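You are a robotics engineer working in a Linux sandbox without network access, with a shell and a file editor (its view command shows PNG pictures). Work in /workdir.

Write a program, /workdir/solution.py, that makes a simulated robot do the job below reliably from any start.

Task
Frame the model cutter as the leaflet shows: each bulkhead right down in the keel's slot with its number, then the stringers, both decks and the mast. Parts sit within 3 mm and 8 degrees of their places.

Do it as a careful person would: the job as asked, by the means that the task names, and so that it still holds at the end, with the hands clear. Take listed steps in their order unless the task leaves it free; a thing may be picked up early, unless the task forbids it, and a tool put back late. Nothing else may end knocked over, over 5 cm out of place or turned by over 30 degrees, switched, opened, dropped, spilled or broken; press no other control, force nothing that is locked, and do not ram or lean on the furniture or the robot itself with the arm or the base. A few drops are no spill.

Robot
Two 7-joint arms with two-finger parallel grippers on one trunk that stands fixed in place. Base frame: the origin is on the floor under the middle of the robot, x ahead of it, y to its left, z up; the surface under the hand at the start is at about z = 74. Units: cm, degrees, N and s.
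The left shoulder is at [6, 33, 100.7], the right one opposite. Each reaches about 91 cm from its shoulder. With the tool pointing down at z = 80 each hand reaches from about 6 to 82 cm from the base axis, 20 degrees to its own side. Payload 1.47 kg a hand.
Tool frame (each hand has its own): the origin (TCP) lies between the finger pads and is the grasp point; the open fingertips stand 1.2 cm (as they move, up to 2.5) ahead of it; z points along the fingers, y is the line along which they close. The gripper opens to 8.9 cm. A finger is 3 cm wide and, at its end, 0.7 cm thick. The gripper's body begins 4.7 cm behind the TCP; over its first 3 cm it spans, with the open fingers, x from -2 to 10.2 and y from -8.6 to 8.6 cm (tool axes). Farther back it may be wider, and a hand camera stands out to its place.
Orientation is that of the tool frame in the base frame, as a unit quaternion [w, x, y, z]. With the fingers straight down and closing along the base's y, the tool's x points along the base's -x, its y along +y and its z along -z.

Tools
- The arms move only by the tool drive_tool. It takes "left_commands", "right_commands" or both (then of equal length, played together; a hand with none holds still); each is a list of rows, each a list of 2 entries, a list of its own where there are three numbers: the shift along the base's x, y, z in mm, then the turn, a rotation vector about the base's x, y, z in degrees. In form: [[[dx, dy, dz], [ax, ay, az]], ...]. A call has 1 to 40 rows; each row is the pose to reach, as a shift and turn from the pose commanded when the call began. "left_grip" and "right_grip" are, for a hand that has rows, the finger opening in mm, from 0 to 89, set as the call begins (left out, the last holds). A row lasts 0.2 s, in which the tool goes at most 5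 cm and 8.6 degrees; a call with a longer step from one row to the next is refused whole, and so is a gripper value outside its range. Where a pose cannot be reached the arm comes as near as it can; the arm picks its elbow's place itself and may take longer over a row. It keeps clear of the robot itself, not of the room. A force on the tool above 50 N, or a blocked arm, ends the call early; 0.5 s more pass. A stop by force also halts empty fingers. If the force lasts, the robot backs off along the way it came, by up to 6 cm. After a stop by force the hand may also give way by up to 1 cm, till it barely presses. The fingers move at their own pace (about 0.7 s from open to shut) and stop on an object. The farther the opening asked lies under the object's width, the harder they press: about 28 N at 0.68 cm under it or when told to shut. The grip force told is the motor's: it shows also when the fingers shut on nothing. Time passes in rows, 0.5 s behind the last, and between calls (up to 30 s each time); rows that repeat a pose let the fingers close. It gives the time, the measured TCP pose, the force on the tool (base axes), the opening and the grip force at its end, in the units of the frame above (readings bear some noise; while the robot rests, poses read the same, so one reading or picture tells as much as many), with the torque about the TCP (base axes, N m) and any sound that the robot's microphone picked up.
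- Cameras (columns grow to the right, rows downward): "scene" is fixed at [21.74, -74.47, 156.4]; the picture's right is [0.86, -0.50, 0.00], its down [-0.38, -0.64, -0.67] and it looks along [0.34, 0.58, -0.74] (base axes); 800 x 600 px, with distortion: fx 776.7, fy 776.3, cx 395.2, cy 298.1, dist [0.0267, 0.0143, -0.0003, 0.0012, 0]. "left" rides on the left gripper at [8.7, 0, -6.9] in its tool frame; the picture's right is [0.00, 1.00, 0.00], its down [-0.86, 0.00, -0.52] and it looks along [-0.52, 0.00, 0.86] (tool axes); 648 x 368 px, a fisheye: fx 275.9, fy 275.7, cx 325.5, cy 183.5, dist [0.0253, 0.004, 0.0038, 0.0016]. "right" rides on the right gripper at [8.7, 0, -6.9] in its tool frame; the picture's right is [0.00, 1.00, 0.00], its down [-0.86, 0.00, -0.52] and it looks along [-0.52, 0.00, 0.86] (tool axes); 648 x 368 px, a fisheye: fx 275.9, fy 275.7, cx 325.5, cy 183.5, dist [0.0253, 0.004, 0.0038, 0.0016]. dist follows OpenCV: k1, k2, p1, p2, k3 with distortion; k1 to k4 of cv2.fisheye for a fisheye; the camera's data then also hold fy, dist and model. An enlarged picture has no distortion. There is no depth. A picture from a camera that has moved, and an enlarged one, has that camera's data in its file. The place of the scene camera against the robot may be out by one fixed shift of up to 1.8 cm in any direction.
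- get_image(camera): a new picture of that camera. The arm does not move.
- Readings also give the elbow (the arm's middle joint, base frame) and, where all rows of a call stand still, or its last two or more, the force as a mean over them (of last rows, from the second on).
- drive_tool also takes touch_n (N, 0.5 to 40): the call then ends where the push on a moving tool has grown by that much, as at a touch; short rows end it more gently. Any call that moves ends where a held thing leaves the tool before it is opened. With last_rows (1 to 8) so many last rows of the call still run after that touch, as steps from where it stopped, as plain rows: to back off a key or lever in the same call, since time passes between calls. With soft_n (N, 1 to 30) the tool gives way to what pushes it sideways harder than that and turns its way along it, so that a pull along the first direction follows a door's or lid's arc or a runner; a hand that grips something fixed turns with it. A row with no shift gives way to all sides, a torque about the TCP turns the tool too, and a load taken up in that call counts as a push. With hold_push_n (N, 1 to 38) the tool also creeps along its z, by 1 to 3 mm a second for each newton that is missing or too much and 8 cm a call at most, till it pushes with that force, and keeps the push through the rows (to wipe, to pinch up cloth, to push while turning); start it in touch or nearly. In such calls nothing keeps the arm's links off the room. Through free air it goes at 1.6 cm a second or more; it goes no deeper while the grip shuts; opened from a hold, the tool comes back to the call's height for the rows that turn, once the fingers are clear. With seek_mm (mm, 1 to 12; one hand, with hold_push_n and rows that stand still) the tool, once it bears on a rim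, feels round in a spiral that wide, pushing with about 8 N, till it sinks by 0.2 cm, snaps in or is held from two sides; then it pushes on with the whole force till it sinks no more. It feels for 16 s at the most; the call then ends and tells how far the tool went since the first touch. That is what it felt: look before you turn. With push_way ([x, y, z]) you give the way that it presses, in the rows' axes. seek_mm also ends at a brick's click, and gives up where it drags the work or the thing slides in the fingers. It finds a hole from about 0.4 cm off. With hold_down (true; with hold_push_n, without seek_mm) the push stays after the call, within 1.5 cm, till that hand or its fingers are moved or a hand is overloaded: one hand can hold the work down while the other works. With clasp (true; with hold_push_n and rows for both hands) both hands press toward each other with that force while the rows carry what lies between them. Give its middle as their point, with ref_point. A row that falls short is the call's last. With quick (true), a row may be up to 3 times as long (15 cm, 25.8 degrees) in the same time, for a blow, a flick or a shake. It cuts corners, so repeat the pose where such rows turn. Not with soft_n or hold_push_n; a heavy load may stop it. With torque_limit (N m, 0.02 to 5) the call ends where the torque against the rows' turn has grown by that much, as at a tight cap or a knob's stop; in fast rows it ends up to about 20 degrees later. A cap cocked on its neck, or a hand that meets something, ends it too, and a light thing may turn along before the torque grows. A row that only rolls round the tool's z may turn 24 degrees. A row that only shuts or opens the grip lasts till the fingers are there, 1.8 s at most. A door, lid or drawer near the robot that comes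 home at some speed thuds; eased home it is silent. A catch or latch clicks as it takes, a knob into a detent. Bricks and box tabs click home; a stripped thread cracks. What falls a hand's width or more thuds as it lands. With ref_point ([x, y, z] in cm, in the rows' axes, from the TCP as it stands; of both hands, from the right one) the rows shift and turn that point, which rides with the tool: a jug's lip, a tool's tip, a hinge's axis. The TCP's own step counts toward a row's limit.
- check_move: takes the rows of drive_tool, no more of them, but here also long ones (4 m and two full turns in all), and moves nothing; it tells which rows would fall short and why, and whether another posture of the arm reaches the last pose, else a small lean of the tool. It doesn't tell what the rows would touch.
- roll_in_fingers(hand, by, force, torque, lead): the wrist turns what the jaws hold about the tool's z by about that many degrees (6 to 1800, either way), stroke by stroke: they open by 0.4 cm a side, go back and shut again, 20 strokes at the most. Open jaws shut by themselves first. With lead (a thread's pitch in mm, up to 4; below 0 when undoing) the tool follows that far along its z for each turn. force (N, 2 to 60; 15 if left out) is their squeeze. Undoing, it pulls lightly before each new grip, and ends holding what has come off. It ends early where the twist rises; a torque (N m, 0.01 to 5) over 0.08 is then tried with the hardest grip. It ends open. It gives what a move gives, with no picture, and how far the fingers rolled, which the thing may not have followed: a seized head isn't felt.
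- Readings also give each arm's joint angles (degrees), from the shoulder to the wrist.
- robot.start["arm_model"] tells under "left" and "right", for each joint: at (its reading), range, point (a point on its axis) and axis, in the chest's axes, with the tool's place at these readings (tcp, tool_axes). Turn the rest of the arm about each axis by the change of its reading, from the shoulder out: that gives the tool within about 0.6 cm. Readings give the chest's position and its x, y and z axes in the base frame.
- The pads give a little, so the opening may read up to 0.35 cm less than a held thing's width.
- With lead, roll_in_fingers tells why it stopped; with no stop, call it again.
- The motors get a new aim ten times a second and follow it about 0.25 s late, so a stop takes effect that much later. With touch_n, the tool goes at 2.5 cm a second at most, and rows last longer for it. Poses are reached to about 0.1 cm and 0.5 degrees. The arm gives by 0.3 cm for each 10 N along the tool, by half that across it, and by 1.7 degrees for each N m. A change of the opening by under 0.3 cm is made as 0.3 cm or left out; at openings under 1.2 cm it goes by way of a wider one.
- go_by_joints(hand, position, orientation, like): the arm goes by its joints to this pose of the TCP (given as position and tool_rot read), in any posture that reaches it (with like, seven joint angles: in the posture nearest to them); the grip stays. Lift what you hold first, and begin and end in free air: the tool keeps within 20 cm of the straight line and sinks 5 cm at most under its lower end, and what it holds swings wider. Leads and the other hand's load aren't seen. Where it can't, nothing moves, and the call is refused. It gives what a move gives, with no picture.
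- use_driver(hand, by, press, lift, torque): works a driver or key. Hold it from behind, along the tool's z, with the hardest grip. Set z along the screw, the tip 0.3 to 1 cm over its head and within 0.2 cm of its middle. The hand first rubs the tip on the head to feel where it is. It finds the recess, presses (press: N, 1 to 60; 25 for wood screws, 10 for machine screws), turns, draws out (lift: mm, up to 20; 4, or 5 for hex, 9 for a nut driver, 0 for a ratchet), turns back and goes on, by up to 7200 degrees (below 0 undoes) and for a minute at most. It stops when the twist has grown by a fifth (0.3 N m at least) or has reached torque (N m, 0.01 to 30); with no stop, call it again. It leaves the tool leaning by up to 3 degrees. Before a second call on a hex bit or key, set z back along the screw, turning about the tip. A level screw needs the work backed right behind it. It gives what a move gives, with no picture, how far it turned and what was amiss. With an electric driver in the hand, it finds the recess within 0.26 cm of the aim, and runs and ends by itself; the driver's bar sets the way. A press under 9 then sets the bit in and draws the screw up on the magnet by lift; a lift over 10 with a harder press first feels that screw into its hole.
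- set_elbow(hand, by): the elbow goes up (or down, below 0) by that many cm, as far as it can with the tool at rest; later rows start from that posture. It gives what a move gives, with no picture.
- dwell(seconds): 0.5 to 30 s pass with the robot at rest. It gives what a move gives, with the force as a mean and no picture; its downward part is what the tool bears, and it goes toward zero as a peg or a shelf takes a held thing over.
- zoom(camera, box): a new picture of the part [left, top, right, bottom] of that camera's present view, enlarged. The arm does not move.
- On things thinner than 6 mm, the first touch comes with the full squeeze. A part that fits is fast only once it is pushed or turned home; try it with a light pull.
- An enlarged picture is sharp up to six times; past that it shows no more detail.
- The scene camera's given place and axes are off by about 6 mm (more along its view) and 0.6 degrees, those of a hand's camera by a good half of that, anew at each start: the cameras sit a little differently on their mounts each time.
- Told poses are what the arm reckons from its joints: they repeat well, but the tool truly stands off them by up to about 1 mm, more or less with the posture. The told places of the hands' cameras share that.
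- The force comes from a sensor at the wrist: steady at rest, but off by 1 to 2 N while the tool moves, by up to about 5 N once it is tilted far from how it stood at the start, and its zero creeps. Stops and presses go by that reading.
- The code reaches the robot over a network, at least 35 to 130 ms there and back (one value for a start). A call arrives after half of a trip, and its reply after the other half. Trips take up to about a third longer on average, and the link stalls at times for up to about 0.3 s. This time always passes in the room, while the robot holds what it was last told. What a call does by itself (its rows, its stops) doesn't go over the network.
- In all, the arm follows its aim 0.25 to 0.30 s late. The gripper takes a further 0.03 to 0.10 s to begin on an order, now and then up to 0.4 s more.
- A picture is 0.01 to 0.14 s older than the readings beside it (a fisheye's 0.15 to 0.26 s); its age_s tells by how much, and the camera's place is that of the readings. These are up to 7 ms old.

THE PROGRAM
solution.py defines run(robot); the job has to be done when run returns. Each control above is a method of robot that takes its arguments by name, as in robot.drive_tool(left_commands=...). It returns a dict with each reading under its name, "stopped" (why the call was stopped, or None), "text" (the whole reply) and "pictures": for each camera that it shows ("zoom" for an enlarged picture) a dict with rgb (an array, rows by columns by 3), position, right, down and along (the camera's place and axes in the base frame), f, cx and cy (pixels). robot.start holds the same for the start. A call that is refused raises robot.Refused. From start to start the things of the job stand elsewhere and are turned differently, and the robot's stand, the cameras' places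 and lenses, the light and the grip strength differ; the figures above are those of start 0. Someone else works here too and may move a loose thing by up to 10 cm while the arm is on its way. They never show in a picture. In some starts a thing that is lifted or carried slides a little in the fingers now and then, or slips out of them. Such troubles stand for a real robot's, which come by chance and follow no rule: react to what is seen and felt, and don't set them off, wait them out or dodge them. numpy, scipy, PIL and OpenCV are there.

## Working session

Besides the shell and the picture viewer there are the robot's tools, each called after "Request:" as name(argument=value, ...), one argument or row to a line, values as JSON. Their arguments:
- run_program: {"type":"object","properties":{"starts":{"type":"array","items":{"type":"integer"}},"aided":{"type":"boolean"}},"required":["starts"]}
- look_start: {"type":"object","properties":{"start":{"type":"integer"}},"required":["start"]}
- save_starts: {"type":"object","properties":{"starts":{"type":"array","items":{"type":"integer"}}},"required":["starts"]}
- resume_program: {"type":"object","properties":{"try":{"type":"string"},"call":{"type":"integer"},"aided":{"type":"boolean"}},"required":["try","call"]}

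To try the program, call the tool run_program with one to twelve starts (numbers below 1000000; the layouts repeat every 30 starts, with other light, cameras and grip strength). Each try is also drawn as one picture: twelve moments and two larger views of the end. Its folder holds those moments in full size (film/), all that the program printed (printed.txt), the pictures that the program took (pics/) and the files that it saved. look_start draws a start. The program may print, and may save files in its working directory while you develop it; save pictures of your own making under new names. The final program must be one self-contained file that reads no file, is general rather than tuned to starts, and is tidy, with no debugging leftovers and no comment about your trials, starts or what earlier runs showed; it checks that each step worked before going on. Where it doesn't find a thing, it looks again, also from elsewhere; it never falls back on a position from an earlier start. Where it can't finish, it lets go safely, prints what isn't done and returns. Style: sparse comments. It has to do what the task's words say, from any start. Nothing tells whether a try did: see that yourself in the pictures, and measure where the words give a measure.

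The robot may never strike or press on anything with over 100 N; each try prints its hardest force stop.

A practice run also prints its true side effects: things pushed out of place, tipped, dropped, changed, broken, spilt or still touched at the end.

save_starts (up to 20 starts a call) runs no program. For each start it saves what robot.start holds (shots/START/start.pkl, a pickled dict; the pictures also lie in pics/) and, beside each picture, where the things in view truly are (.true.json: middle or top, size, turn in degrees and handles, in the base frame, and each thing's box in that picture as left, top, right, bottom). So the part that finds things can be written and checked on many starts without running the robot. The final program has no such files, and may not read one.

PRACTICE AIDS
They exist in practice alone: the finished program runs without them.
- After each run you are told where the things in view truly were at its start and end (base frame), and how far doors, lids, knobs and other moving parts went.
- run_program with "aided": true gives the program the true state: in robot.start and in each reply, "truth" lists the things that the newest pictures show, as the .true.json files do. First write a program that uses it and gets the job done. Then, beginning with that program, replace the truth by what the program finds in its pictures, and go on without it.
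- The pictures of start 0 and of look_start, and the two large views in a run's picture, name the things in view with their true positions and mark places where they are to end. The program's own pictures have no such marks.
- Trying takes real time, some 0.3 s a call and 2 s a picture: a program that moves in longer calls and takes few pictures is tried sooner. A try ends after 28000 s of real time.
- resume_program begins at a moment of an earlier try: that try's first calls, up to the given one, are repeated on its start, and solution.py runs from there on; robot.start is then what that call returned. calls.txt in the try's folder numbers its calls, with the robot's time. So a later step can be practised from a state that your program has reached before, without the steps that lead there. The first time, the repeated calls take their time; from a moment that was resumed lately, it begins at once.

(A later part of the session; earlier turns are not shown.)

```bash
cd /workdir; cat src/g_survey.py src/h_plan.py
```

```text
# ---------------------------------------------------------------- finding things

AREA = ((18, 88), (-58, 32))
SPOTS = [(52, -14), (40, -14), (54, -40), (40, -38), (70, -40), (52, 14), (40, 12), (68, 14), (64, -14)]
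SOCKET = shift(19, 4.8, 0.8)


def nearest_first(spots, point):
    return [tuple(point[:2])] + sorted(spots, key=lambda spot: np.hypot(*(spot - point[:2])))


def squared(part, pose):
    """The pose without the slight tilt that a fit leaves in a part which lies flat."""
    if len(part.symmetries) > 4:
        pose = pose @ turn(Z, heading(pose[2]))
    axes = np.r_[pose[:3, :3].T, -pose[:3, :3].T]
    upright = axes[axes[:, 2].argmax()]
    return about(apply(pose, part.middle), swivel(upright, Z)) @ pose if angle_between(upright, Z) < 2 else pose


class Surveyor(Bench):
    def body(self, arm, thing):
        """The thing with all that stands on it, in its own frame, and the rest of the bench."""
        riders = self.on(thing)
        shape = Shape().add(thing.shape)
        for part in riders:
            shape.add(part.shape, part.offset, edges=thing is self.rack)
        return shape, self.scenery(arm, thing, *riders)

    def refit(self, arm, views, stand, play):
        """The support for the keel or the rack within `play` of where it was, and its pose in these pictures."""
        shape, others = self.body(arm, stand)
        moves = lattice(spread(play, 0.1), spread(play, 0.1), 0, 0, 0, 0)
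        return match(views, shape, level(stand.pose), moves, (0.3, 0.3, 0.05, 0.1, 0.1, 1), others)

    def spot(self, arm, view, thing):
        """Searches a wide picture for a thing that stands on the table.

        Gives whether it was found and, if not, perhaps a place worth a closer look.
        """
        shape, others = self.body(arm, thing)
        corners, loose = thing.corners, (0.5, 0.5, 0.3, 0.5, 0.5, 3)
        ends = [corners[side * corners[:, 0] > 0.8 * np.max(side * corners[:, 0])] for side in (-1, 1)]
        moves = lattice(spread(1.2, 0.3), spread(0.9, 0.3), 0, 0, 0, (-2, 0, 2))
        taken, found = self.obstacles(thing, *self.on(thing)), []
        for score, pose in sweep(view, thing.shape, shift(z=TABLE), AREA, others):
            if score > 0.3 and clearance(np.array([[thing.middle] * 2]), pose, taken) > 0.8:
                if self.on(thing) and pose[:3, 0] @ thing.pose[:3, 0] < 0:
                    pose = pose @ turn(Z, 180)
                pose = fit([view], shape, nearby([view], shape, pose, moves, others, 1)[0], loose, others, (4, 2))
                share = support([view], shape, pose, others)[0]
                note(' spot', thing.name, score, share, show(pose))  # dev
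                if share > 0.35:
                    found.append((score if thing is self.rack else share, pose))
        for _, pose in sorted(found, key=first_item, reverse=True)[:1 if thing is self.rack else 2]:
            if min(view.shows(apply(pose, end)).mean() for end in ends) < 0.6:
                return False, pose[:3, 3]
            small = np.ptp(view.project(apply(pose, corners)), axis=0).max() < 220
            views = [arm.look(apply(pose, corners)) if small else view]
            pose = fit(views, shape, pose, loose, others)
            if support(views, shape, pose, others, 1.2)[0] > (0.45 if thing is self.rack else 0.72):
                thing.put(level(pose))
                return True, None
        return False, None

    def hunt(self, things, near=None):
        """Looks for the things from one place over the bench after another."""
        spots = SPOTS if near is None else nearest_first(SPOTS, near)
        queue = [(spot, yaws, True) for yaws in ((180,), (90, -90)) for spot in spots]
        while queue:
            spot, yaws, planned = queue.pop(0)
            point = vec(spot[0], spot[1], TABLE)
            arm = self.nearer_arm(point)
            if self.viewpoint(arm, point, 40 if 180 in yaws else 33, yaws, -25):
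                view = arm.look()
                results = [self.spot(arm, view, thing) for thing in things]
                things = [thing for thing, (found, _) in zip(things, results) if not found]
                if not things:
                    return
                queue[:0] = [(hint, yaws, False) for _, hint in results if hint is not None and planned][:1]
        raise Trouble("cannot find the " + " and the ".join(thing.name for thing in things))

    def calibrate(self, arm):
        """Finds how the camera sits on its hand from pictures of the keel taken all round."""
        for _ in range(3):
            ends = apply(self.keel.pose, [(-11, 0, 4), (11, 0, 4)])
            point = min(ends, key=lambda end: np.linalg.norm(end - arm.shoulder))
            bearing = heading(point - arm.shoulder) + 180
            found = []
            for yaw in (bearing - 135, bearing - 45, bearing + 45, bearing + 135):
                if self.viewpoint(arm, point, 27, (yaw, yaw + 20, yaw - 20)):
                    view, (shape, others) = arm.look(around(point, 10)), self.body(arm, self.keel)
                    moves = lattice(spread(1.6, 0.1), spread(1.6, 0.1), (-0.5, 0, 0.5), 0, 0, 0)
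                    share, pose = match([view], shape, level(self.keel.pose), moves, (1, 1, 1, 1, 1, 2), others)
                    if share > 0.6:
                        found.append((view, pose))
            if len(found) >= 3:
                mount, pose, miss = hand_eye(found, self.keel.shape, level(self.keel.pose))
                note('calibrate', arm.side, len(found), miss)  # dev
                if miss < 0.15:
                    arm.mount[:] = mount
                    return self.keel.put(pose)
            self.hunt([self.keel], self.keel.centre)
        raise Trouble(f"the {arm.side} camera's pictures of the keel do not agree")

    def read_rack(self):
        """Tells by their outlines which bulkhead stands where, and at which end the mast is."""
        stands = [shift(x, y, 0.8) for x in (-11.8, 0, 11.8) for y in (-4.8, 0, 4.8)]
        scores, poses, masts = np.zeros((9, 9)), {}, []
        for column, yaw in enumerate((180, None, 0)):
            point = apply(self.rack.pose @ stands[3 * column + 1], (0 if yaw is None else 2 - yaw / 45, 0, 4))
            arm, across = self.nearer_arm(point), heading(self.rack.pose[:3, 1])
            if not self.viewpoint(arm, point, 28, sorted((across, across + 180), key=lambda yaw: -abs(wrap(yaw)))):
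                return False
            view, rack = arm.look(around(point, 10)), together([self.rack])
            moves, freedom = lattice(spread(1.5, 0.1), spread(1.2, 0.1), 0, 0, 0, 0), (0.3, 0.3, 0.05, 0.5, 0.5, 2)
            for k, (j, part) in itertools.product(range(3 * column, 3 * column + 3), enumerate(self.bulkheads)):
                guess = self.rack.pose @ stands[k] @ shift(z=BULKHEADS[j + 1][1])
                scores[k, j], poses[k, j] = match([view], part.shape, guess, moves, freedom, rack, 1)
            if yaw is not None:
                guess = self.rack.pose @ turn(Z, yaw) @ SOCKET
                masts.append(match([view], self.mast.shape, guess, moves, freedom[:5] + (0,), rack) + (yaw,))
        rows, columns = linear_sum_assignment(-scores)
        share, _, yaw = max(masts, key=first_item)
        note('rack', scores[rows, columns], columns + 1, share)  # dev
        if min(scores[rows, columns].min(), share) < 0.55:
            return False
        found = [apply(inverse(self.rack.pose), poses[k, j][:3, 3])[:2] for k, j in zip(rows, columns)]
        self.rack.put(self.rack.pose @ overlay([stand[:2, 3] for stand in stands], found) @ turn(Z, yaw))
        for k, j in zip(rows, columns):
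            self.bulkheads[j].put(level(poses[k, j], TABLE + 0.8 + BULKHEADS[j + 1][1]), self.rack)
        self.mast.put(self.rack.pose @ SOCKET, self.rack)
        return True

    def survey(self):
        self.hunt([self.keel])
        for arm in (self.left, self.right):
            self.calibrate(arm)
        for aside in (None, 0, 4, -4):
            self.hunt([self.rack], None if aside is None else self.rack.centre + aside)
            if self.read_rack():
                break
        else:
            raise Trouble("cannot tell the bulkheads apart")
        self.hunt(self.stringers + self.decks)
        self.ground = cv2.convexHull(np.float32(self.obstacles()[:, :2]))

    def views_round(self, part, point):
        """Pictures of a place from three sides, with the edges of all other things left out."""
        arm, views = self.nearer_arm(point), []
        for yaw in (180, 60, -60):
            if self.viewpoint(arm, point, 30, (yaw, yaw + 25, yaw - 25)):
                views.append(arm.look(around(point, 13)))
        if len(views) < 2:
            return []
        for stand in (self.keel, self.rack):
            (share, pose), (shape, others) = self.refit(arm, views, stand, 0.4), self.body(arm, stand)
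            note('  stand', stand.name, share, support(views, shape, pose, others)[1], show(inverse(stand.pose) @ pose))  # dev
            if support(views, shape, pose, others)[1] > 400:
                if share > 0.6:
                    stand.put(pose)
                elif share < 0.35:
                    self.hunt([stand], stand.centre)
        for view in views:
            view.blank(self.lookalikes(part))
        return views

    def rests(self, part, pose, others):
        """Whether the part could lie so: borne by the table or by other things, and not inside them."""
        points = apply(pose, part.cloud)
        borne = points[(points[:, 2] < TABLE + 0.35) | (cKDTree(self.obstacles(part)).query(points)[0] < 0.45), :2]
        return (len(borne) > 0 and points[:, 2].min() > TABLE - 0.35 and others.hides(points, points + 0.001).mean() < 0.3
                and cv2.pointPolygonTest(cv2.convexHull(np.float32(borne)), points.mean(0)[:2], True) > -1.5)

    def credence(self, part, pose, views, others):
        """How well the pictures' edges and colours bear out the part at this pose."""
        if not self.rests(part, pose, others):
            return 0
        points = apply(pose, part.cloud)
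        shown = np.concatenate([view.shows(points, others) for view in views])
        colours = np.concatenate([sample(view.rgb, view.project(points)) for view in views])
        painted = np.tile(part.painted, len(views))
        wood, paint = colours[shown & ~painted], colours[shown & painted]
        if len(wood) < 20 or timber(wood, part.hues).mean() < 0.5:
            return 0
        if len(paint) > 20 and np.median(warmth(wood)) < np.median(warmth(paint)) + 0.15:
            return 0
        share = support(views, part.shape, pose, others, 1.5)[0]
        if part.axis is not None:
            share = min(share, 0.25 + support(views, part.shape.across(part.axis), pose, others, 1.5)[0])
        return share * min(1, 2 * shown.mean()) ** 0.5

    def identify(self, part, views, point, guesses):
        """The part's likeliest pose in these pictures, after its credence."""
        others, moves = together(self.known(part)), lattice(*[spread(0.6, 0.15)] * 3, 0, 0, 0)
        near = (settle(views, part.shape, guess, moves, (0.3, 0.3, 0.3, 4, 4, 4), others, (10, 5, 3, 2))[1]
                for guess in guesses if np.linalg.norm(apply(guess, part.middle) - point) < 20)
        anywhere = (plate_poses if part.axis is None else rod_poses)(views, part, point, others)
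        best = 0, None
        for poses in (near, anywhere):
            if best[0] < 0.72:
                best = max([best] + [(self.credence(part, pose, views, others), pose) for pose in poses], key=first_item)
                note('  identify', part.name, poses is near, best[0], best[1] is not None and show(best[1]))  # dev
        if best[1] is not None: [e.update(part=best[1], name=part.name) for e in LOG[-len(views):]]  # dev
        return best

    def examine(self, part, point, guesses):
        """Looks for the part round a point, and again round the part itself if it lies off the middle."""
        for _ in range(3):
            views = self.views_round(part, point)
            credence, pose = self.identify(part, views, point, guesses) if views else (0, None)
            if credence < 0.42:
                break
            if np.linalg.norm(apply(pose, part.middle) - point) < 4:
                if credence < 0.55:
                    break
                part.put(squared(part, pose))
                part.in_doubt = True
                for place in self.places(part):
                    if part.fits(self.keel.pose @ place, pose):
                        part.put(self.keel.pose @ place, self.keel)
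                return True
            point, guesses = apply(pose, part.middle), [pose]
        return False

    def search(self, part):
        """Finds a part that may lie any way round, beginning where it was last seen."""
        if part.offset is not None and self.examine(part, part.centre, [part.pose]):
            return
        part.lose()
        guesses = [self.keel.pose @ seat for seat in part.seats] + part.haunts
        for spot in nearest_first(list(itertools.product(np.arange(30, 80, 15), np.arange(-48, 20, 16))), part.last_seen):
            if self.examine(part, vec(*spot, TABLE + 3), guesses):
                return
        raise Lost(f"cannot find the {part.name}")


# ---------------------------------------------------------------- choosing grips

HOVER = 8.0
GAPE = 1.3
RELEASE = 0.8
MEETINGS = [(44, 4), (44, -12), (54, 4)]


def tilt(pose):
    return angle_between(pose[:3, 2], -Z)


def closing_boxes(width, gape):
    return np.r_[hand_boxes(width), hand_boxes(min(width + gape, 8.9))]


class Plan:
    """The ways in which a part can get to its place, from where it lies or from the hand that has it."""

    def __init__(self, bench, part):
        self.bench, self.part, self.points, self.places = bench, part, bench.obstacles(part), bench.places(part)
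        self.margin = 0.02 if part.holder in bench.arms else 0.08
        for name in ("can_take", "drop", "finishers"):
            setattr(self, name, functools.lru_cache(None)(getattr(self, name)))

    def strain(self, arm, pose):
        """How awkward a pose is: leaning, far back, with the camera outward, or on the other arm's side."""
        position = pose[:3, 3]
        outward = pose[:3, 0] @ unit(position - self.bench.keel.pose[:3, 3] + 10 * X)
        return (tilt(pose) / 20 + 0.4 * outward + max(self.bench.overreach(position) + 3, 0) / 2
                + 0.5 * (arm is not self.bench.nearer_arm(position)))

    def free(self, boxes, pose, margin, beyond=0.0):
        corners = apply(pose, box_corners(boxes))
        return (corners[:, 2].min() > TABLE + margin and self.bench.overreach(corners) < beyond
                and clearance(boxes, pose, self.points) > margin)

    def can_take(self, arm, grip):
        pose, beyond = self.part.pose @ grip.tool, max(self.bench.overreach(self.part.centre) + 2.5, 0)
        return (self.free(closing_boxes(grip.width, GAPE), pose @ shift(z=-0.25), 0.1, beyond)
                and self.free(hand_boxes(8.9), pose @ shift(z=-HOVER), 0.5, beyond)
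                and arm.reaches(pose, pose @ shift(z=-HOVER), shift(z=HOVER) @ pose))

    def drop(self, arm, grip, k):
        """How far over the k-th place the fingers have to let go; None if that is too far or out of reach."""
        pose, boxes = self.bench.keel.pose @ self.places[k] @ grip.tool, closing_boxes(grip.width, RELEASE)

        def free(height):
            return self.free(boxes, shift(z=height) @ pose, self.margin)

        if not (all(free(self.part.slack + up) for up in (0, 2, 4)) and arm.reaches(pose, shift(z=HOVER) @ pose)):
            return None
        heights = np.r_[np.arange(self.part.slack, 0, -0.1), 0]
        return min(itertools.takewhile(free, heights))

    def endings(self, arm, grip):
        """The places at which this grip has the hand fairly upright, each with its cost."""
        poses = [(self.bench.keel.pose @ place @ grip.tool, k) for k, place in enumerate(self.places)]
        return [(self.strain(arm, pose), k) for pose, k in poses if tilt(pose) < 62]

    def landing(self, arm, grip):
        """The best place for a part held like this and the height to let go at, or None."""
        for _, k in sorted(self.endings(arm, grip)):
            if self.drop(arm, grip, k) is not None:
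                return self.places[k], self.drop(arm, grip, k)
        return None

    def finishers(self, arm):
        """The best grips with which this arm can fit the part."""
        ways = [(grip.cost + min(ends)[0], grip) for grip in self.part.grips if (ends := self.endings(arm, grip))]
        return list(itertools.islice((grip for _, grip in sorted(ways, key=first_item) if self.landing(arm, grip)), 40))

    def first_grip(self):
        """The arm and the grip to pick the part up with, or None. One that needs no handover comes first."""
        takes = [(grip.cost + self.strain(arm, pose), arm, grip) for grip in self.part.grips for arm in self.bench.arms
                 if tilt(pose := self.part.pose @ grip.tool) < 62]
        direct = [(cost + more, arm, grip, k) for cost, arm, grip in takes for more, k in self.endings(arm, grip)]
        for _, arm, grip, k in sorted(direct, key=first_item):
            if self.can_take(arm, grip) and self.drop(arm, grip, k) is not None:
                return arm, grip
        ways = (way for _, *way in sorted(takes, key=first_item) if self.can_take(*way))
        ways = list(itertools.islice(ways, 24))
        for hops, (arm, grip) in itertools.product((1, 2), ways):
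            if self.handover(arm, grip, hops):
                return arm, grip
        return ways[0] if ways else None

    def handover(self, giver, held, hops):
        """The other hand's grip and a pose of the part for passing it on, if that many handovers lead to its place."""
        taker = self.bench.other(giver)
        grips = self.finishers(taker) if hops == 1 else sorted(self.part.grips, key=lambda grip: grip.cost)
        giving = closing_boxes(held.width, GAPE)
        for grip in grips:
            if (separation(giving, held.tool, closing_boxes(grip.width, GAPE), grip.tool) > 0.35
                    and separation(giving, held.tool, hand_boxes(8.9), grip.tool @ shift(z=-HOVER)) > 1
                    and (hops == 1 or self.handover(taker, grip, 1))):
                meeting = self.meeting({giver: held, taker: grip})
                if meeting is not None:
                    return grip, meeting
        return None

    def meeting(self, grips):
        """A pose of the part in free air at which each arm can have its grip, or None."""
        right, left = (apply(grips[arm].tool, -20 * Z) for arm in self.bench.arms)
        facing, ways = swivel(left - right, Y) @ shift(*-self.part.middle), []
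        for roll, yaw in itertools.product(range(0, 360, 30), (0, 25, -25)):
            pose = turn(Z, yaw) @ turn(Y, roll) @ facing
            tilts = [tilt(pose @ grip.tool) for grip in grips.values()]
            if max(tilts) < 100:
                ways += [(sum(tilts) / 30 + abs(yaw) / 40 + height / 6 + k, shift(*spot, TABLE + height) @ pose)
                         for k, spot in enumerate(MEETINGS) for height in (17, 23, 30)]
        load, hand = np.array([(self.part.corners.min(0), self.part.corners.max(0))]), hand_boxes(8.9)
        ways = [(cost + self.part.attempts // 2 * np.sin(k * self.part.attempts), pose) for k, (cost, pose) in enumerate(ways)]
        for _, pose in sorted(ways, key=first_item)[:80]:
            tools = [(arm, pose @ grip.tool, pose @ grip.tool @ shift(z=-HOVER)) for arm, grip in grips.items()]
            if (self.free(load, pose, 2.5) and all(self.free(hand, tool, 2.5) for _, tool, _ in tools)
                    and all(self.bench.aloft(apply(tool, box_corners(hand))) for _, tool, _ in tools)
                    and all(arm.reaches(*poses) for arm, *poses in tools)):
                return pose
        return None
```

```bash
cd /workdir; cat src/i_build.py; cat dev/rec.py dev/e11.py dev/full.py dev/sm.py
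```

```text
# ---------------------------------------------------------------- building

NUDGES = np.r_[[(0, 0), (0, 0)], circle(0, 0, 0.15, 4)]


class Builder(Surveyor):
    def locate(self, arm, part):
        """Corrects the pose of a part that should be in front of the open hand; tells whether it is there."""
        view = arm.look(part.centre + 1.2 * (apply(part.pose, part.corners) - part.centre))
        frame = turned(shift(*part.centre), arm.pose) if part.holder in self.arms else shift(*part.centre)
        play, offset = 0.4 if part.in_doubt else 1, inverse(frame) @ part.pose
        moves = lattice(spread(play, 0.1), spread(play, 0.1), 0, 0, 0, (0,) if part.in_doubt else (-3, 0, 3))
        share, frame = settle([view], Shape().add(part.shape, offset), frame, moves, (0.3, 0.3, 0.03, 0.3, 0.3, 2),
                              self.scenery(arm, part))
        note('locate', part.name, share, show(inverse(part.pose) @ frame @ offset))  # dev
        if part.holder is self.rack: s, p = self.refit(arm, [view], self.rack, 0.6); note('  rack', s, show(inverse(self.rack.pose) @ p))  # dev
        LOG[-1].update(part=frame @ offset, name=part.name)  # dev
        if share > 0.5:
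            part.put(frame @ offset, part.holder)
        return share > 0.5

    def grasp(self, arm, part, grip):
        """Closes the hand on the part, from HOVER in front of it. It backs out again if that does not work."""
        goal, gape = part.pose @ grip.tool, min(grip.width + GAPE, 8.9)
        stopped = arm.move(goal @ shift(z=-3), settle=0, opening=gape, touch_n=5)
        if not stopped and arm.move(goal @ shift(z=0.1), pace=0.2, touch_n=4):
            stopped = (inverse(goal) @ arm.pose)[2, 3] < -0.6
            arm.move(arm.aim @ shift(z=min(tip_length(gape) - tip_length(grip.width), 0) - 0.04), pace=0.2)
        stopped = stopped or arm.grip(0)
        error = inverse(arm.pose) @ goal
        note('grasp', stopped, grip.width, arm.opening, show(error), arm.force)  # dev
        if stopped or not max(0.15, grip.width - 0.4) < arm.opening < grip.width + 0.25:
            arm.grip(gape)
            arm.move(goal @ shift(z=-HOVER), pace=1)
            grip.cost += 2
            return False
        part.holder, part.offset = arm, shift(error[0, 3], 0, error[2, 3]) @ inverse(grip.tool)
        part.gripped, part.measured, part.attempts = part.offset, False, 0
        return True

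    def pick(self, part, arm, grip):
        part.haunts = part.haunts[:1] + [part.pose]
        self.take_turn(arm)
        self.travel(arm, part.pose @ grip.tool @ shift(z=-HOVER))
        arm.grip(8.9)
        if not (self.locate(arm, part) and self.grasp(arm, part, grip)):
            self.search(part)
            raise Trouble(f"the {part.name} was not as it had been")
        stopped = arm.move(shift(z=HOVER) @ arm.aim, pace=0.7, settle=0)
        if stopped:
            raise Trouble(f"the {part.name} was not lifted: {stopped}")

    def steady(self, arm, view, part):
        """Refits a held part in its own hand's picture; tells whether it is still held as it was."""
        if not arm.holding:
            raise Trouble(f"the {part.name} has slipped out")
        held, down, freedom = Shape().add(part.shape, part.gripped), -arm.pose[2, :3], (0.05, 0.05, 0.1, 0.3, 1, 0.3)
        tool = nearby([view], held, arm.pose, lattice(0, spread(0.2, 0.02), 0, 0, 0, 0), count=1)[0]
        slides = [np.r_[slide * down + x * X, 0, 0, 0] for slide in np.arange(-0.3, 2.5, 0.04) for x in spread(0.2, 0.05)]
        share, tool = settle([view], held, tool, slides, freedom)
        note('held', part.name, share, show(inverse(arm.pose) @ tool))  # dev
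        LOG[-1].update(part=tool @ part.gripped, name=part.name)  # dev
        if share < 0.45 or gap(tool, arm.pose)[0] > 0.2:
            return False
        part.put(tool @ part.gripped, arm)
        return True

    def measure(self, arm, part):
        """Finds how a part lies in the fingers, with the other hand's camera looking at it from the side."""
        helper, hand = self.other(arm), blocks(hand_boxes(arm.opening))

        def merit(yaw):
            eye = (helper.facing(part.centre, 28, downward(yaw, 22)) @ helper.eye)[:3, 3]
            shown = ~hand.hides(apply(part.offset, part.cloud[::5]), apply(inverse(arm.pose), eye))
            ray = unit(part.centre - eye)
            return shown.mean() * (0.3 + abs(ray @ arm.pose[:3, 1])) + 0.3 * ray @ unit(part.centre - helper.shoulder)

        yaws = sorted(heading(arm.pose[:3, 1]) + np.arange(0, 360, 30), key=merit, reverse=True)
        for choice in (yaws[:4], yaws[2:7]):
            if not self.viewpoint(helper, part.centre, 28, choice, 22):
                continue
            own, side = (hand.look(around(part.centre - 2 * Z, 4 + np.ptp(part.corners) / 2)) for hand in (arm, helper))
            if not arm.holding:
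                raise Trouble(f"the {part.name} has slipped out")
            (first, ours), (second, theirs) = self.refit(arm, [own], self.keel, 0.4), self.refit(helper, [side], self.keel, 0.4)
            if min(first, second) > 0.6:
                self.keel.put(ours)
                side.told = ours @ inverse(theirs) @ side.told
            side.screen = self.scenery(helper, part).add(side.screen)
            pads = arm.pose @ shift(z=tip_length(arm.opening) - 1)
            held, found = Shape().add(part.shape, inverse(pads) @ arm.pose @ part.gripped), []
            for angle in sorted(spread(48, 3), key=abs):
                pose = pads @ turn(Y, angle)
                moves = lattice(spread(1.2, 0.15), 0, spread(1.8, 0.15), 0, 0, 0) + np.r_[-pose[2, :3] * (1, 0, 1), 0, 0, 0]
                pose = fit([side], held, nearby([side], held, pose, moves, count=1)[0], (0.3, 0.05, 0.3, 1, 3, 1))
                found.append((evidence([side], held, pose, None), pose))
            poses = [fit([own, side], held, pose, (0.3, 0.1, 0.3, 1, 2, 1))
                     for _, pose in sorted(found, key=first_item, reverse=True)[:4]]
            pose = max(poses, key=lambda pose: evidence([own, side], held, pose, None))
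            note('measure', part.name, first, second, show(inverse(ours) @ theirs), support([own], held, pose), support([side], held, pose), show(inverse(pads) @ pose))  # dev
            LOG[-1].update(part=pose @ inverse(pads) @ arm.pose @ part.gripped, name=part.name, told=side.told)  # dev
            LOG[-2].update(part=LOG[-1]['part'], name=part.name)  # dev
            if support([side], held, pose, None, 1.5)[0] > 0.5:
                part.put(pose @ inverse(pads) @ arm.pose @ part.gripped, arm)
                part.gripped, part.in_doubt, part.measured = part.offset, False, True
                return
        part.in_doubt = False
        raise Trouble(f"cannot see how the {part.name} lies in the fingers")

    def hand_over(self, part, giver, grip, meeting):
        taker = self.other(giver)
        self.park(taker)
        self.travel(giver, meeting @ inverse(part.offset))
        if not self.steady(giver, giver.look(apply(part.pose, part.corners)), part) and not part.measured:
            return self.measure(giver, part)
        part.in_doubt = True
        self.travel(taker, part.pose @ grip.tool @ shift(z=-HOVER))
        taker.grip(8.9)
        if not giver.holding:
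            raise Trouble(f"the {part.name} has slipped out")
        if not (self.locate(taker, part) and self.grasp(taker, part, grip)):
            return self.measure(giver, part)
        giver.grip(giver.opening + GAPE)
        giver.move(giver.aim @ shift(z=-HOVER), pace=0.7)
        return None

    def sight(self, arm, part, place):
        """Finds the keel and the held part in one picture; tells whether the part is still held as it was."""
        view = arm.look(np.r_[apply(part.pose, part.corners), around((self.keel.pose @ place)[:3, 3], 5)])
        steady = self.steady(arm, view, part)
        share, keel = self.refit(arm, [view], self.keel, 0.6)
        note('  keel', share, show(inverse(self.keel.pose) @ keel))  # dev
        LOG[-1].update(keel=keel)  # dev
        if share < 0.6:
            self.hunt([self.keel], self.keel.centre)
            raise Trouble("the keel was not where it had been")
        self.keel.put(keel)
        return steady

    def insert(self, part, arm, place, drop):
        def over(up, nudge=(0, 0)):
            return shift(*nudge, up) @ self.keel.pose @ place @ inverse(part.offset)

        def height():
            return part.centre[2] - apply(self.keel.pose @ place, part.middle)[2]

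        def back_off():
            arm.move(shift(z=HOVER - height()) @ arm.aim, pace=0.7)
            return self.measure(arm, part)

        self.take_turn(arm)
        self.travel(arm, over(HOVER))
        trusted = part.measured and not part.in_doubt
        if not (self.sight(arm, part, place) or trusted) or part.in_doubt:
            return self.measure(arm, part)
        if arm.move(over(part.mouth + 1), touch_n=5) or not (self.sight(arm, part, place) or trusted):
            return back_off()
        nudge = NUDGES[part.blocked % len(NUDGES)]
        arm.move(over(part.mouth + 0.6, nudge), pace=0.3, settle=1)
        stopped = arm.move(over(drop or -0.6, nudge), pace=0.13, touch_n=8)
        note('  push', nudge, drop, show(inverse(self.keel.pose @ place) @ part.pose), arm.force, bool(stopped))  # dev
        if height() > drop + 0.25 and arm.holding:
            part.blocked += 1
            return back_off()
        arm.grip(max(arm.opening + RELEASE, 1.25))
        part.put(self.keel.pose @ place, self.keel)
        arm.move(arm.aim @ shift(z=2 - HOVER), pace=0.7)
        if drop:
            self.press(arm, part)
        arm.grip(8.9)
        if not self.seated(arm, arm.look(apply(part.pose, 1.3 * part.corners)), part):
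            self.search(part)
        return None

    def press(self, arm, part):
        """Pushes a bulkhead right down with the shut fingers."""
        top = part.pose @ shift(z=part.corners[:, 2].max() + tip_length(0))
        pose = min((top @ downward(yaw) for yaw in (0, 180)), key=lambda pose: gap(pose, arm.aim)[1])
        if gap(pose, arm.aim)[1] < 35 and arm.reaches(pose, shift(z=5) @ pose):
            arm.move(shift(z=2.5) @ pose, opening=0, touch_n=5)
            arm.move(shift(z=-0.4) @ pose, pace=0.25, touch_n=5)
            note('  press', show(inverse(pose) @ arm.pose))  # dev
            arm.move(shift(z=4) @ pose)

    def seated(self, arm, view, part):
        """Whether the picture shows the part in its place."""
        place = self.refit(arm, [view], self.keel, 0.3)[1] @ part.offset
        moves = lattice(spread(0.6, 0.05), spread(0.1, 0.05), np.arange(0, 0.9, 0.1), 0, 0, 0)
        share, pose = settle([view], part.shape, place, moves, (0.05, 0.05, 0.05, 0.5, 0.5, 1), self.scenery(arm, part))
        distance, angle = gap(place, pose)
        note('SEATED', part.name, share, show(inverse(place) @ pose))  # dev
        LOG[-1].update(part=pose, name=part.name)  # dev
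        return share > 0.55 and distance < 0.25 and angle < 4

    def set_down(self, part, arm):
        """Lays a held part as flat as it will go on the barest place among the kit."""
        points, corners = self.obstacles(), box_corners(self.outline(arm))
        spots = [spot for spot in itertools.product(*[np.arange(*ends, 2.0) for ends in AREA])
                 if cv2.pointPolygonTest(self.ground, spot, True) > 2]
        bareness = cKDTree(points[:, :2]).query(spots)[0]
        ways = []
        for k, yaw, lean in itertools.product(np.argsort(-bareness)[:40], range(0, 360, 45), LEANS):
            pose = downward(yaw, lean)
            centre, low = apply(pose @ part.offset, part.middle), apply(pose, corners)[:, 2].min()
            ways.append((centre[2] - low - bareness[k], shift(*(spots[k] - centre[:2]), TABLE - low) @ pose))
        self.take_turn(arm)
        for _, pose in sorted(ways, key=first_item):
            if (self.room(arm, pose, points) > 1 and self.overreach(apply(pose, corners)) < 0
                    and arm.reaches(pose, shift(z=HOVER) @ pose)):
                self.travel(arm, shift(z=HOVER) @ pose)
                arm.move(shift(z=-1) @ pose, touch_n=3)
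                arm.grip(arm.opening + 2)
                part.lose()
                return arm.move(shift(z=HOVER) @ arm.aim)
        raise Trouble(f"there is no room to set the {part.name} down")

    def advance(self, part):
        """Takes the next step that the part needs."""
        if part.offset is None:
            return self.search(part)
        plan, arm = Plan(self, part), part.holder
        if arm not in self.arms:
            way = plan.first_grip()
            if way is None:
                self.search(part)
                raise Trouble(f"no hand can take the {part.name}")
            note('PICK', part.name, way[0].side, way[1].cost, way[1].width, show(way[1].tool), tilt(part.pose @ way[1].tool))  # dev
            return self.pick(part, *way)
        held = Grip(inverse(part.offset), arm.opening)
        part.attempts += 1
        if part.attempts <= 6:
            if way := plan.landing(arm, held):
                return self.insert(part, arm, *way)
            if way := plan.handover(arm, held, 1) or plan.handover(arm, held, 2):
                note('PASS', part.name, way[0].cost, way[0].width, show(way[0].tool), show(way[1]))  # dev
                return self.hand_over(part, arm, *way)
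        note('SET DOWN', part.name, part.attempts)  # dev
        return self.set_down(part, arm)

    def regroup(self):
        """After a mishap: notes a part that is gone and gets the hands into free air."""
        for arm in self.arms:
            for part in self.on(arm):
                if not arm.holding:
                    part.lose()
            if clearance(self.outline(arm), arm.pose, self.obstacles()) < 1.5 or arm.pose[2, 3] < TABLE + 7:
                arm.move(shift(z=HOVER - 2) @ arm.aim, pace=0.7, touch_n=10)

    def fit_part(self, part):
        mishaps = []
        for _ in range(30):
            if part.holder is self.keel or any(mishaps.count(mishap) > 2 for mishap in mishaps):
                break
            try:
                self.advance(part)
            except Trouble as trouble:
                print(trouble)
                note('TROUBLE', trouble)  # dev
                mishaps += [str(trouble)] * (3 if isinstance(trouble, Lost) else 1)
                self.regroup()
        if part.holder in self.arms:
            self.set_down(part, part.holder)

    def review(self, parts):
        """Looks along the keel from both sides. A part that does not show in its place is searched for."""
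        unseen = [part for part in parts if part.holder is self.keel]
        along = heading(self.keel.pose[:3, 0])
        for yaw, x in itertools.product((along + 60, along + 240), (-13, 0, 13)):
            near = [part for part in unseen if abs(part.offset[0, 3] - x) < 6.5]
            point = apply(self.keel.pose, (x, 0, 8))
            arm = self.nearer_arm(point)
            if near and self.viewpoint(arm, point, 27, (yaw, yaw + 60, yaw - 30, yaw + 90)):
                view = arm.look(around(point, 10))
                unseen = [part for part in unseen if part not in near or not self.seated(arm, view, part)]
        for part in unseen:
            with contextlib.suppress(Trouble):
                self.search(part)

    def build(self):
        self.survey()
        on_top = []
        for stage in (self.bulkheads, self.stringers, self.decks, [self.mast]):
            due = stage if stage is self.bulkheads else on_top + stage
            for _ in range(3):
                for part in due:
                    self.fit_part(part)
                self.review(due)
                if all(part.holder is self.keel for part in due):
                    break
            else:
                raise Trouble("a part cannot be fitted")
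            on_top = [part for part in due if part not in self.bulkheads]

    def stand_clear(self, arm):
        """Lets go of what the hand still holds, gently, and takes the hand away."""
        for part in self.on(arm):
            arm.move(shift(z=TABLE - arm.pose[2, 3]) @ arm.aim, touch_n=3)
            arm.grip(arm.opening + 2)
            part.lose()
        self.regroup()
        self.park(arm)


def run(robot):
    builder = Builder(robot)
    WORLD.append(builder)  # dev
    for step in [builder.build] + [functools.partial(builder.stand_clear, arm) for arm in builder.arms]:
        try:
            step()
        except Trouble as trouble:
            print(f"giving up: {trouble}")
    missing = [part.name for part in builder.parts if part.holder is not builder.keel]
    print("not done: " + ", ".join(missing) if missing else "the cutter is framed")


import pickle as _pk, time as _time, sys as _sys, traceback as _tb
LOG=[]; WORLD=[]
_look=Arm.look
def _rec(self,points=None,tag=None):
    v=_look(self,points)
    f=_sys._getframe(1)
    while f.f_code.co_name.startswith('<'): f=f.f_back
    b=WORLD[0]; o=b.other(self)
    LOG.append(dict(tag=tag or f.f_code.co_name,hand=self.side,pic=v.picture,told=v.told,mount=self.mount.copy(),tool=self.pose,opening=self.opening,time=self.readings['time'],truth=self.readings.get('truth'),
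        world={t.name:(t.pose,getattr(t.holder,'name',getattr(t.holder,'side',None))) for t in b.known()},other=(o.pose,o.opening),points=points))
    return v
Arm.look=_rec
def save(): _pk.dump(LOG,open('log.pkl','wb'))
np.set_printoptions(precision=2,suppress=True,linewidth=200,legacy='1.25')
def show(T): return np.r_[T[:3,3],rotvec(T)]
def _fmt(x):
    if isinstance(x,tuple): return '('+' '.join(map(_fmt,x))+')'
    if isinstance(x,np.ndarray): return '['+' '.join(f'{v:.2f}'.rstrip('0').rstrip('.') for v in x.ravel())+']'
    return f'{x:.2f}' if isinstance(x,float) else str(x)
def note(*a):
    open('notes.txt','a').write(f'[{len(LOG)-1} {WORLD[0].right.readings["time"]:.0f}] '+' '.join(map(_fmt,a))[:260]+'\n')
def with_drops(b,drops,seed):
    """drops: {part name: [modes]}; a mode is lift, way or hover."""
    rng=np.random.default_rng(seed); travel=b.travel; grasp=b.grasp
    def let_go(arm,part,mode):
        note('DROP',part.name,mode,part.centre); arm.grip(arm.opening+1.5); arm.grip(0); raise Trouble('dropped for the test')
    def _grasp(arm,part,grip):
        ok=grasp(arm,part,grip)
        if ok and drops.get(part.name,[0])[:1]==['lift'] and b.other(arm).opening>8:
            drops[part.name].pop(0); arm.move(shift(rng.uniform(-.5,.5),rng.uniform(-.5,.5),0)@shift(z=rng.uniform(5,9))@arm.aim) if not arm.move(shift(z=3)@arm.aim) else 0; let_go(arm,part,'lift')
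        return ok
    def _travel(arm,goal):
        for part in b.on(arm):
            if drops.get(part.name):
                mode=drops[part.name].pop(0)
                if mode=='way':
                    s=rng.uniform(.05,.95); a=arm.aim; g=turned(a,turn(s*rotvec(goal@inverse(a)))); g[:3,3]=a[:3,3]+s*(goal-a)[:3,3]
                    g=shift(z=CRUISE-apply(g,box_corners(b.outline(arm)))[:,2].min())@g
                    if arm.reaches(g): goal=g
                travel(arm,goal); let_go(arm,part,mode)
        return travel(arm,goal)
    b.travel=_travel; b.grasp=_grasp
def dev_run(robot,job):
    b=Builder(robot); WORLD.append(b); t0=_time.process_time()
    try: job(b)
    except Trouble as t: print('GAVE UP',t)
    except Exception: print(_tb.format_exc()[-700:])
    except Budget: print("OVER BUDGET")
    finally: save(); print(len(LOG),'pics',round(_time.process_time()-t0),'s cpu')
class Budget(BaseException): pass
BUDGET=[260]
_rec0=Arm.look
def _rec1(self,points=None):
    if len(LOG)>BUDGET[0]: raise Budget
    f=_sys._getframe(1)
    while f.f_code.co_name.startswith('<'): f=f.f_back
    return _rec0(self,points,f.f_code.co_name)
Arm.look=_rec1
def run(robot):
    BUDGET[0]=330
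    def job(b):
        b.survey()
        seed=int(abs(b.keel.pose[0,3])*1000); r=np.random.default_rng(seed)
        D={f'bulkhead {r.integers(1,10)}':['lift'],'first stringer':[r.choice(['lift','way','hover'])],'fore deck':['lift'],'aft deck':[r.choice(['lift','way'])],'mast':['lift']}
        with_drops(b,D,seed)
        for part in b.parts:
            n=len(LOG); b.fit_part(part); save()
            if part.holder is not b.keel: print('FAILED',part.name,len(LOG)-n)
        for a in b.arms: b.stand_clear(a)
    dev_run(robot,job)
_run=run
def run(robot):
    t0=_time.process_time()
    try: _run(robot)
    except Exception: print(_tb.format_exc()[-700:])
    except Budget: print("OVER BUDGET")
    finally: save(); print(len(LOG),'pics',round(_time.process_time()-t0),'s cpu')
import sys,re,glob
for d in sorted(glob.glob(f'/workdir/runs/{sys.argv[1]}_start{sys.argv[2] if len(sys.argv)>2 else "*"}')):
    print('==',d[14:]); low={}
    for l in open(d+'/notes.txt'):
        l=l.rstrip(); w=l.split('] ',1)[1].split()
        if w[0] in('spot','calibrate'): continue
        m=re.search(r' (\d\.\d\d) \[([^\]]*)\]$',l)
        if w[0] in('locate','rack','held','keel','SEATED') and m:
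            v=list(map(float,m[2].split())); s=float(m[1]); k=w[0]
            if s>.62 and max(map(abs,v[:3]))<(.2 if k in('held','SEATED') else .35): low[k]=min(low.get(k,1),s); continue
        if w[0]=='rack' and not m: continue
        if w[0]=='PICK' and l.endswith(' 0.00') and float(l.split('[')[-2].split()[-2])<2.1: continue
        if w[0]=='grasp' and w[1]=='None' and abs(float(w[2])-float(w[3]))<.1: continue
        if w[0]=='push':
            v=re.findall(r'\[([^\]]*)\]',l); drop=float(w[3])
            if v[1]=='0 0' and abs(float(v[2].split()[2])-drop)<.15: continue
        if w[0]=='press' and abs(float(w[3])) <.25: continue
        print(l[:170])
    print(low)
```

```bash
cd /workdir; ls runs | tail -12; for s in 1 12; do echo == $s; grep -n -i "short\|TROUBLE\|DROP" runs/021_start$s/notes.txt | cut -c1-220; grep -n -i "force" runs/021_start$s/calls.txt | cut -c1-260 | head -20; done; head -5 runs/021_start1/calls.txt | cut -c1-300
```

```text
020_start16
020_start22
020_start3
020_start4
021_start1
021_start12
021_start19
021_start25
021_start27
021_start3
021_start4
021_start9
== 1
43:[24 177] DROP bulkhead 2 lift [49.69 -15.42 86.83]
44:[24 179] TROUBLE dropped for the test
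55:[31 272] TROUBLE the bulkhead 2 was not as it had been
63:[35 317] TROUBLE the bulkhead 2 was not as it had been
176:[82 958] DROP first stringer way [69.62 12.59 91.72]
177:[82 960] TROUBLE dropped for the test
206:[97 1122] DROP fore deck lift [38.98 9.82 85.35]
207:[97 1125] TROUBLE dropped for the test
226:[108 1224] DROP aft deck way [43.76 -40.62 91.9]
227:[108 1227] TROUBLE dropped for the test
237:[113 1302] short None [0.5 0.91 -0.46 -0.1 0.23 0.1] [58.2 32.3 3.2 71.3 -27 54.6 -112]
249:[119 1349] DROP mast lift [49.44 -34.44 92.97]
250:[119 1352] TROUBLE dropped for the test
260:[125 1414] short stopped in row 4 (right hand): the force on the tool passed its limit at 50 N (the readings are from after the stop); the commanded pose is now the measured one [5.28 0.72 -4.59 -1.34 -5.05 -0.93] [-
261:[125 1414] TROUBLE the right arm did not get to its goal
263:[125 1418] short stopped in row 5 (right hand): the force on the tool passed its limit at 50 N (the readings are from after the stop); the commanded pose is now the measured one [5.16 0.77 -4.5 -1.66 -5.53 -1.02] [-4
264:[125 1418] TROUBLE the right arm did not get to its goal
266:[125 1421] short stopped in row 5 (right hand): the force on the tool passed its limit at 50 N (the readings are from after the stop); the commanded pose is now the measured one [3.92 0.42 -3.32 -0.59 -6.01 -0.65] [-
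267:[125 1421] TROUBLE the right arm did not get to its goal
== 12
80:[36 295] DROP bulkhead 4 lift [36 -31.45 87.2]
81:[36 297] TROUBLE dropped for the test
92:[45 380] TROUBLE no hand can take the bulkhead 4
96:[48 402] TROUBLE no hand can take the bulkhead 4
100:[51 424] TROUBLE no hand can take the bulkhead 4
104:[54 447] TROUBLE no hand can take the bulkhead 5
108:[57 469] TROUBLE no hand can take the bulkhead 5
112:[60 491] TROUBLE no hand can take the bulkhead 5
169:[82 822] short None [1.24 0.51 -0.42 -0.17 0.16 -0.06] [56.8 39.8 2.7 59 -13.3 62.4 -147.9]
181:[88 877] DROP first stringer lift [65.57 13.54 84.86]
182:[88 880] TROUBLE dropped for the test
210:[103 1032] DROP fore deck lift [35.64 10.87 85.73]
211:[103 1035] TROUBLE dropped for the test
220:[108 1097] short None [0.83 -0.74 -0.29 0.07 -0.01 -0.01] [40.7 -10 0.7 119 -17.6 55.7 -129.8]
231:[114 1157] DROP aft deck way [51.18 -37.24 91.94]
232:[114 1160] TROUBLE dropped for the test
242:[119 1239] short None [1.73 3.38 -4.81 -0.16 0.01 0.04] [64.3 28.3 2.6 71.7 -27.7 61.6 -103.3]
254:[125 1289] DROP mast lift [40.97 -38.82 93.78]
255:[125 1292] TROUBLE dropped for the test
268:[135 1385] short stopped (right hand): the force on the tool passed its limit at 78 N (the readings are from after the stop); the commanded pose is now the measured one [-6.4 -5.83 -0.47 0.94 0.82 -71.07] [-49.5 -18.
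269:[135 1386] short stopped (right hand): the force on the tool passed its limit at 59 N (the readings are from after the stop); the commanded pose is now the measured one [-2.05 -4.7 -0.86 0.72 1.6 -26.76] [-52.2 -16.8
270:[135 1388] short stopped (right hand): the force on the tool passed its limit at 65 N (the readings are from after the stop); the commanded pose is now the measured one [-3.1 -2.59 -0.55 0.29 0.21 -16.08] [-60.7 -24.
271:[135 1397] short stopped (right hand): the force on the tool passed its limit at 66 N (the readings are from after the stop); the commanded pose is now the measured one [-8.37 -3.81 -1.72 -0.04 -0.12 -71.98] [-59.4 -
356:[196 1969] TROUBLE cannot find the mast
1 12.7 s go_by_joints
2 14.0 s drive_tool
3 18.2 s go_by_joints
4 19.5 s drive_tool
5 19.6 s get_image
```

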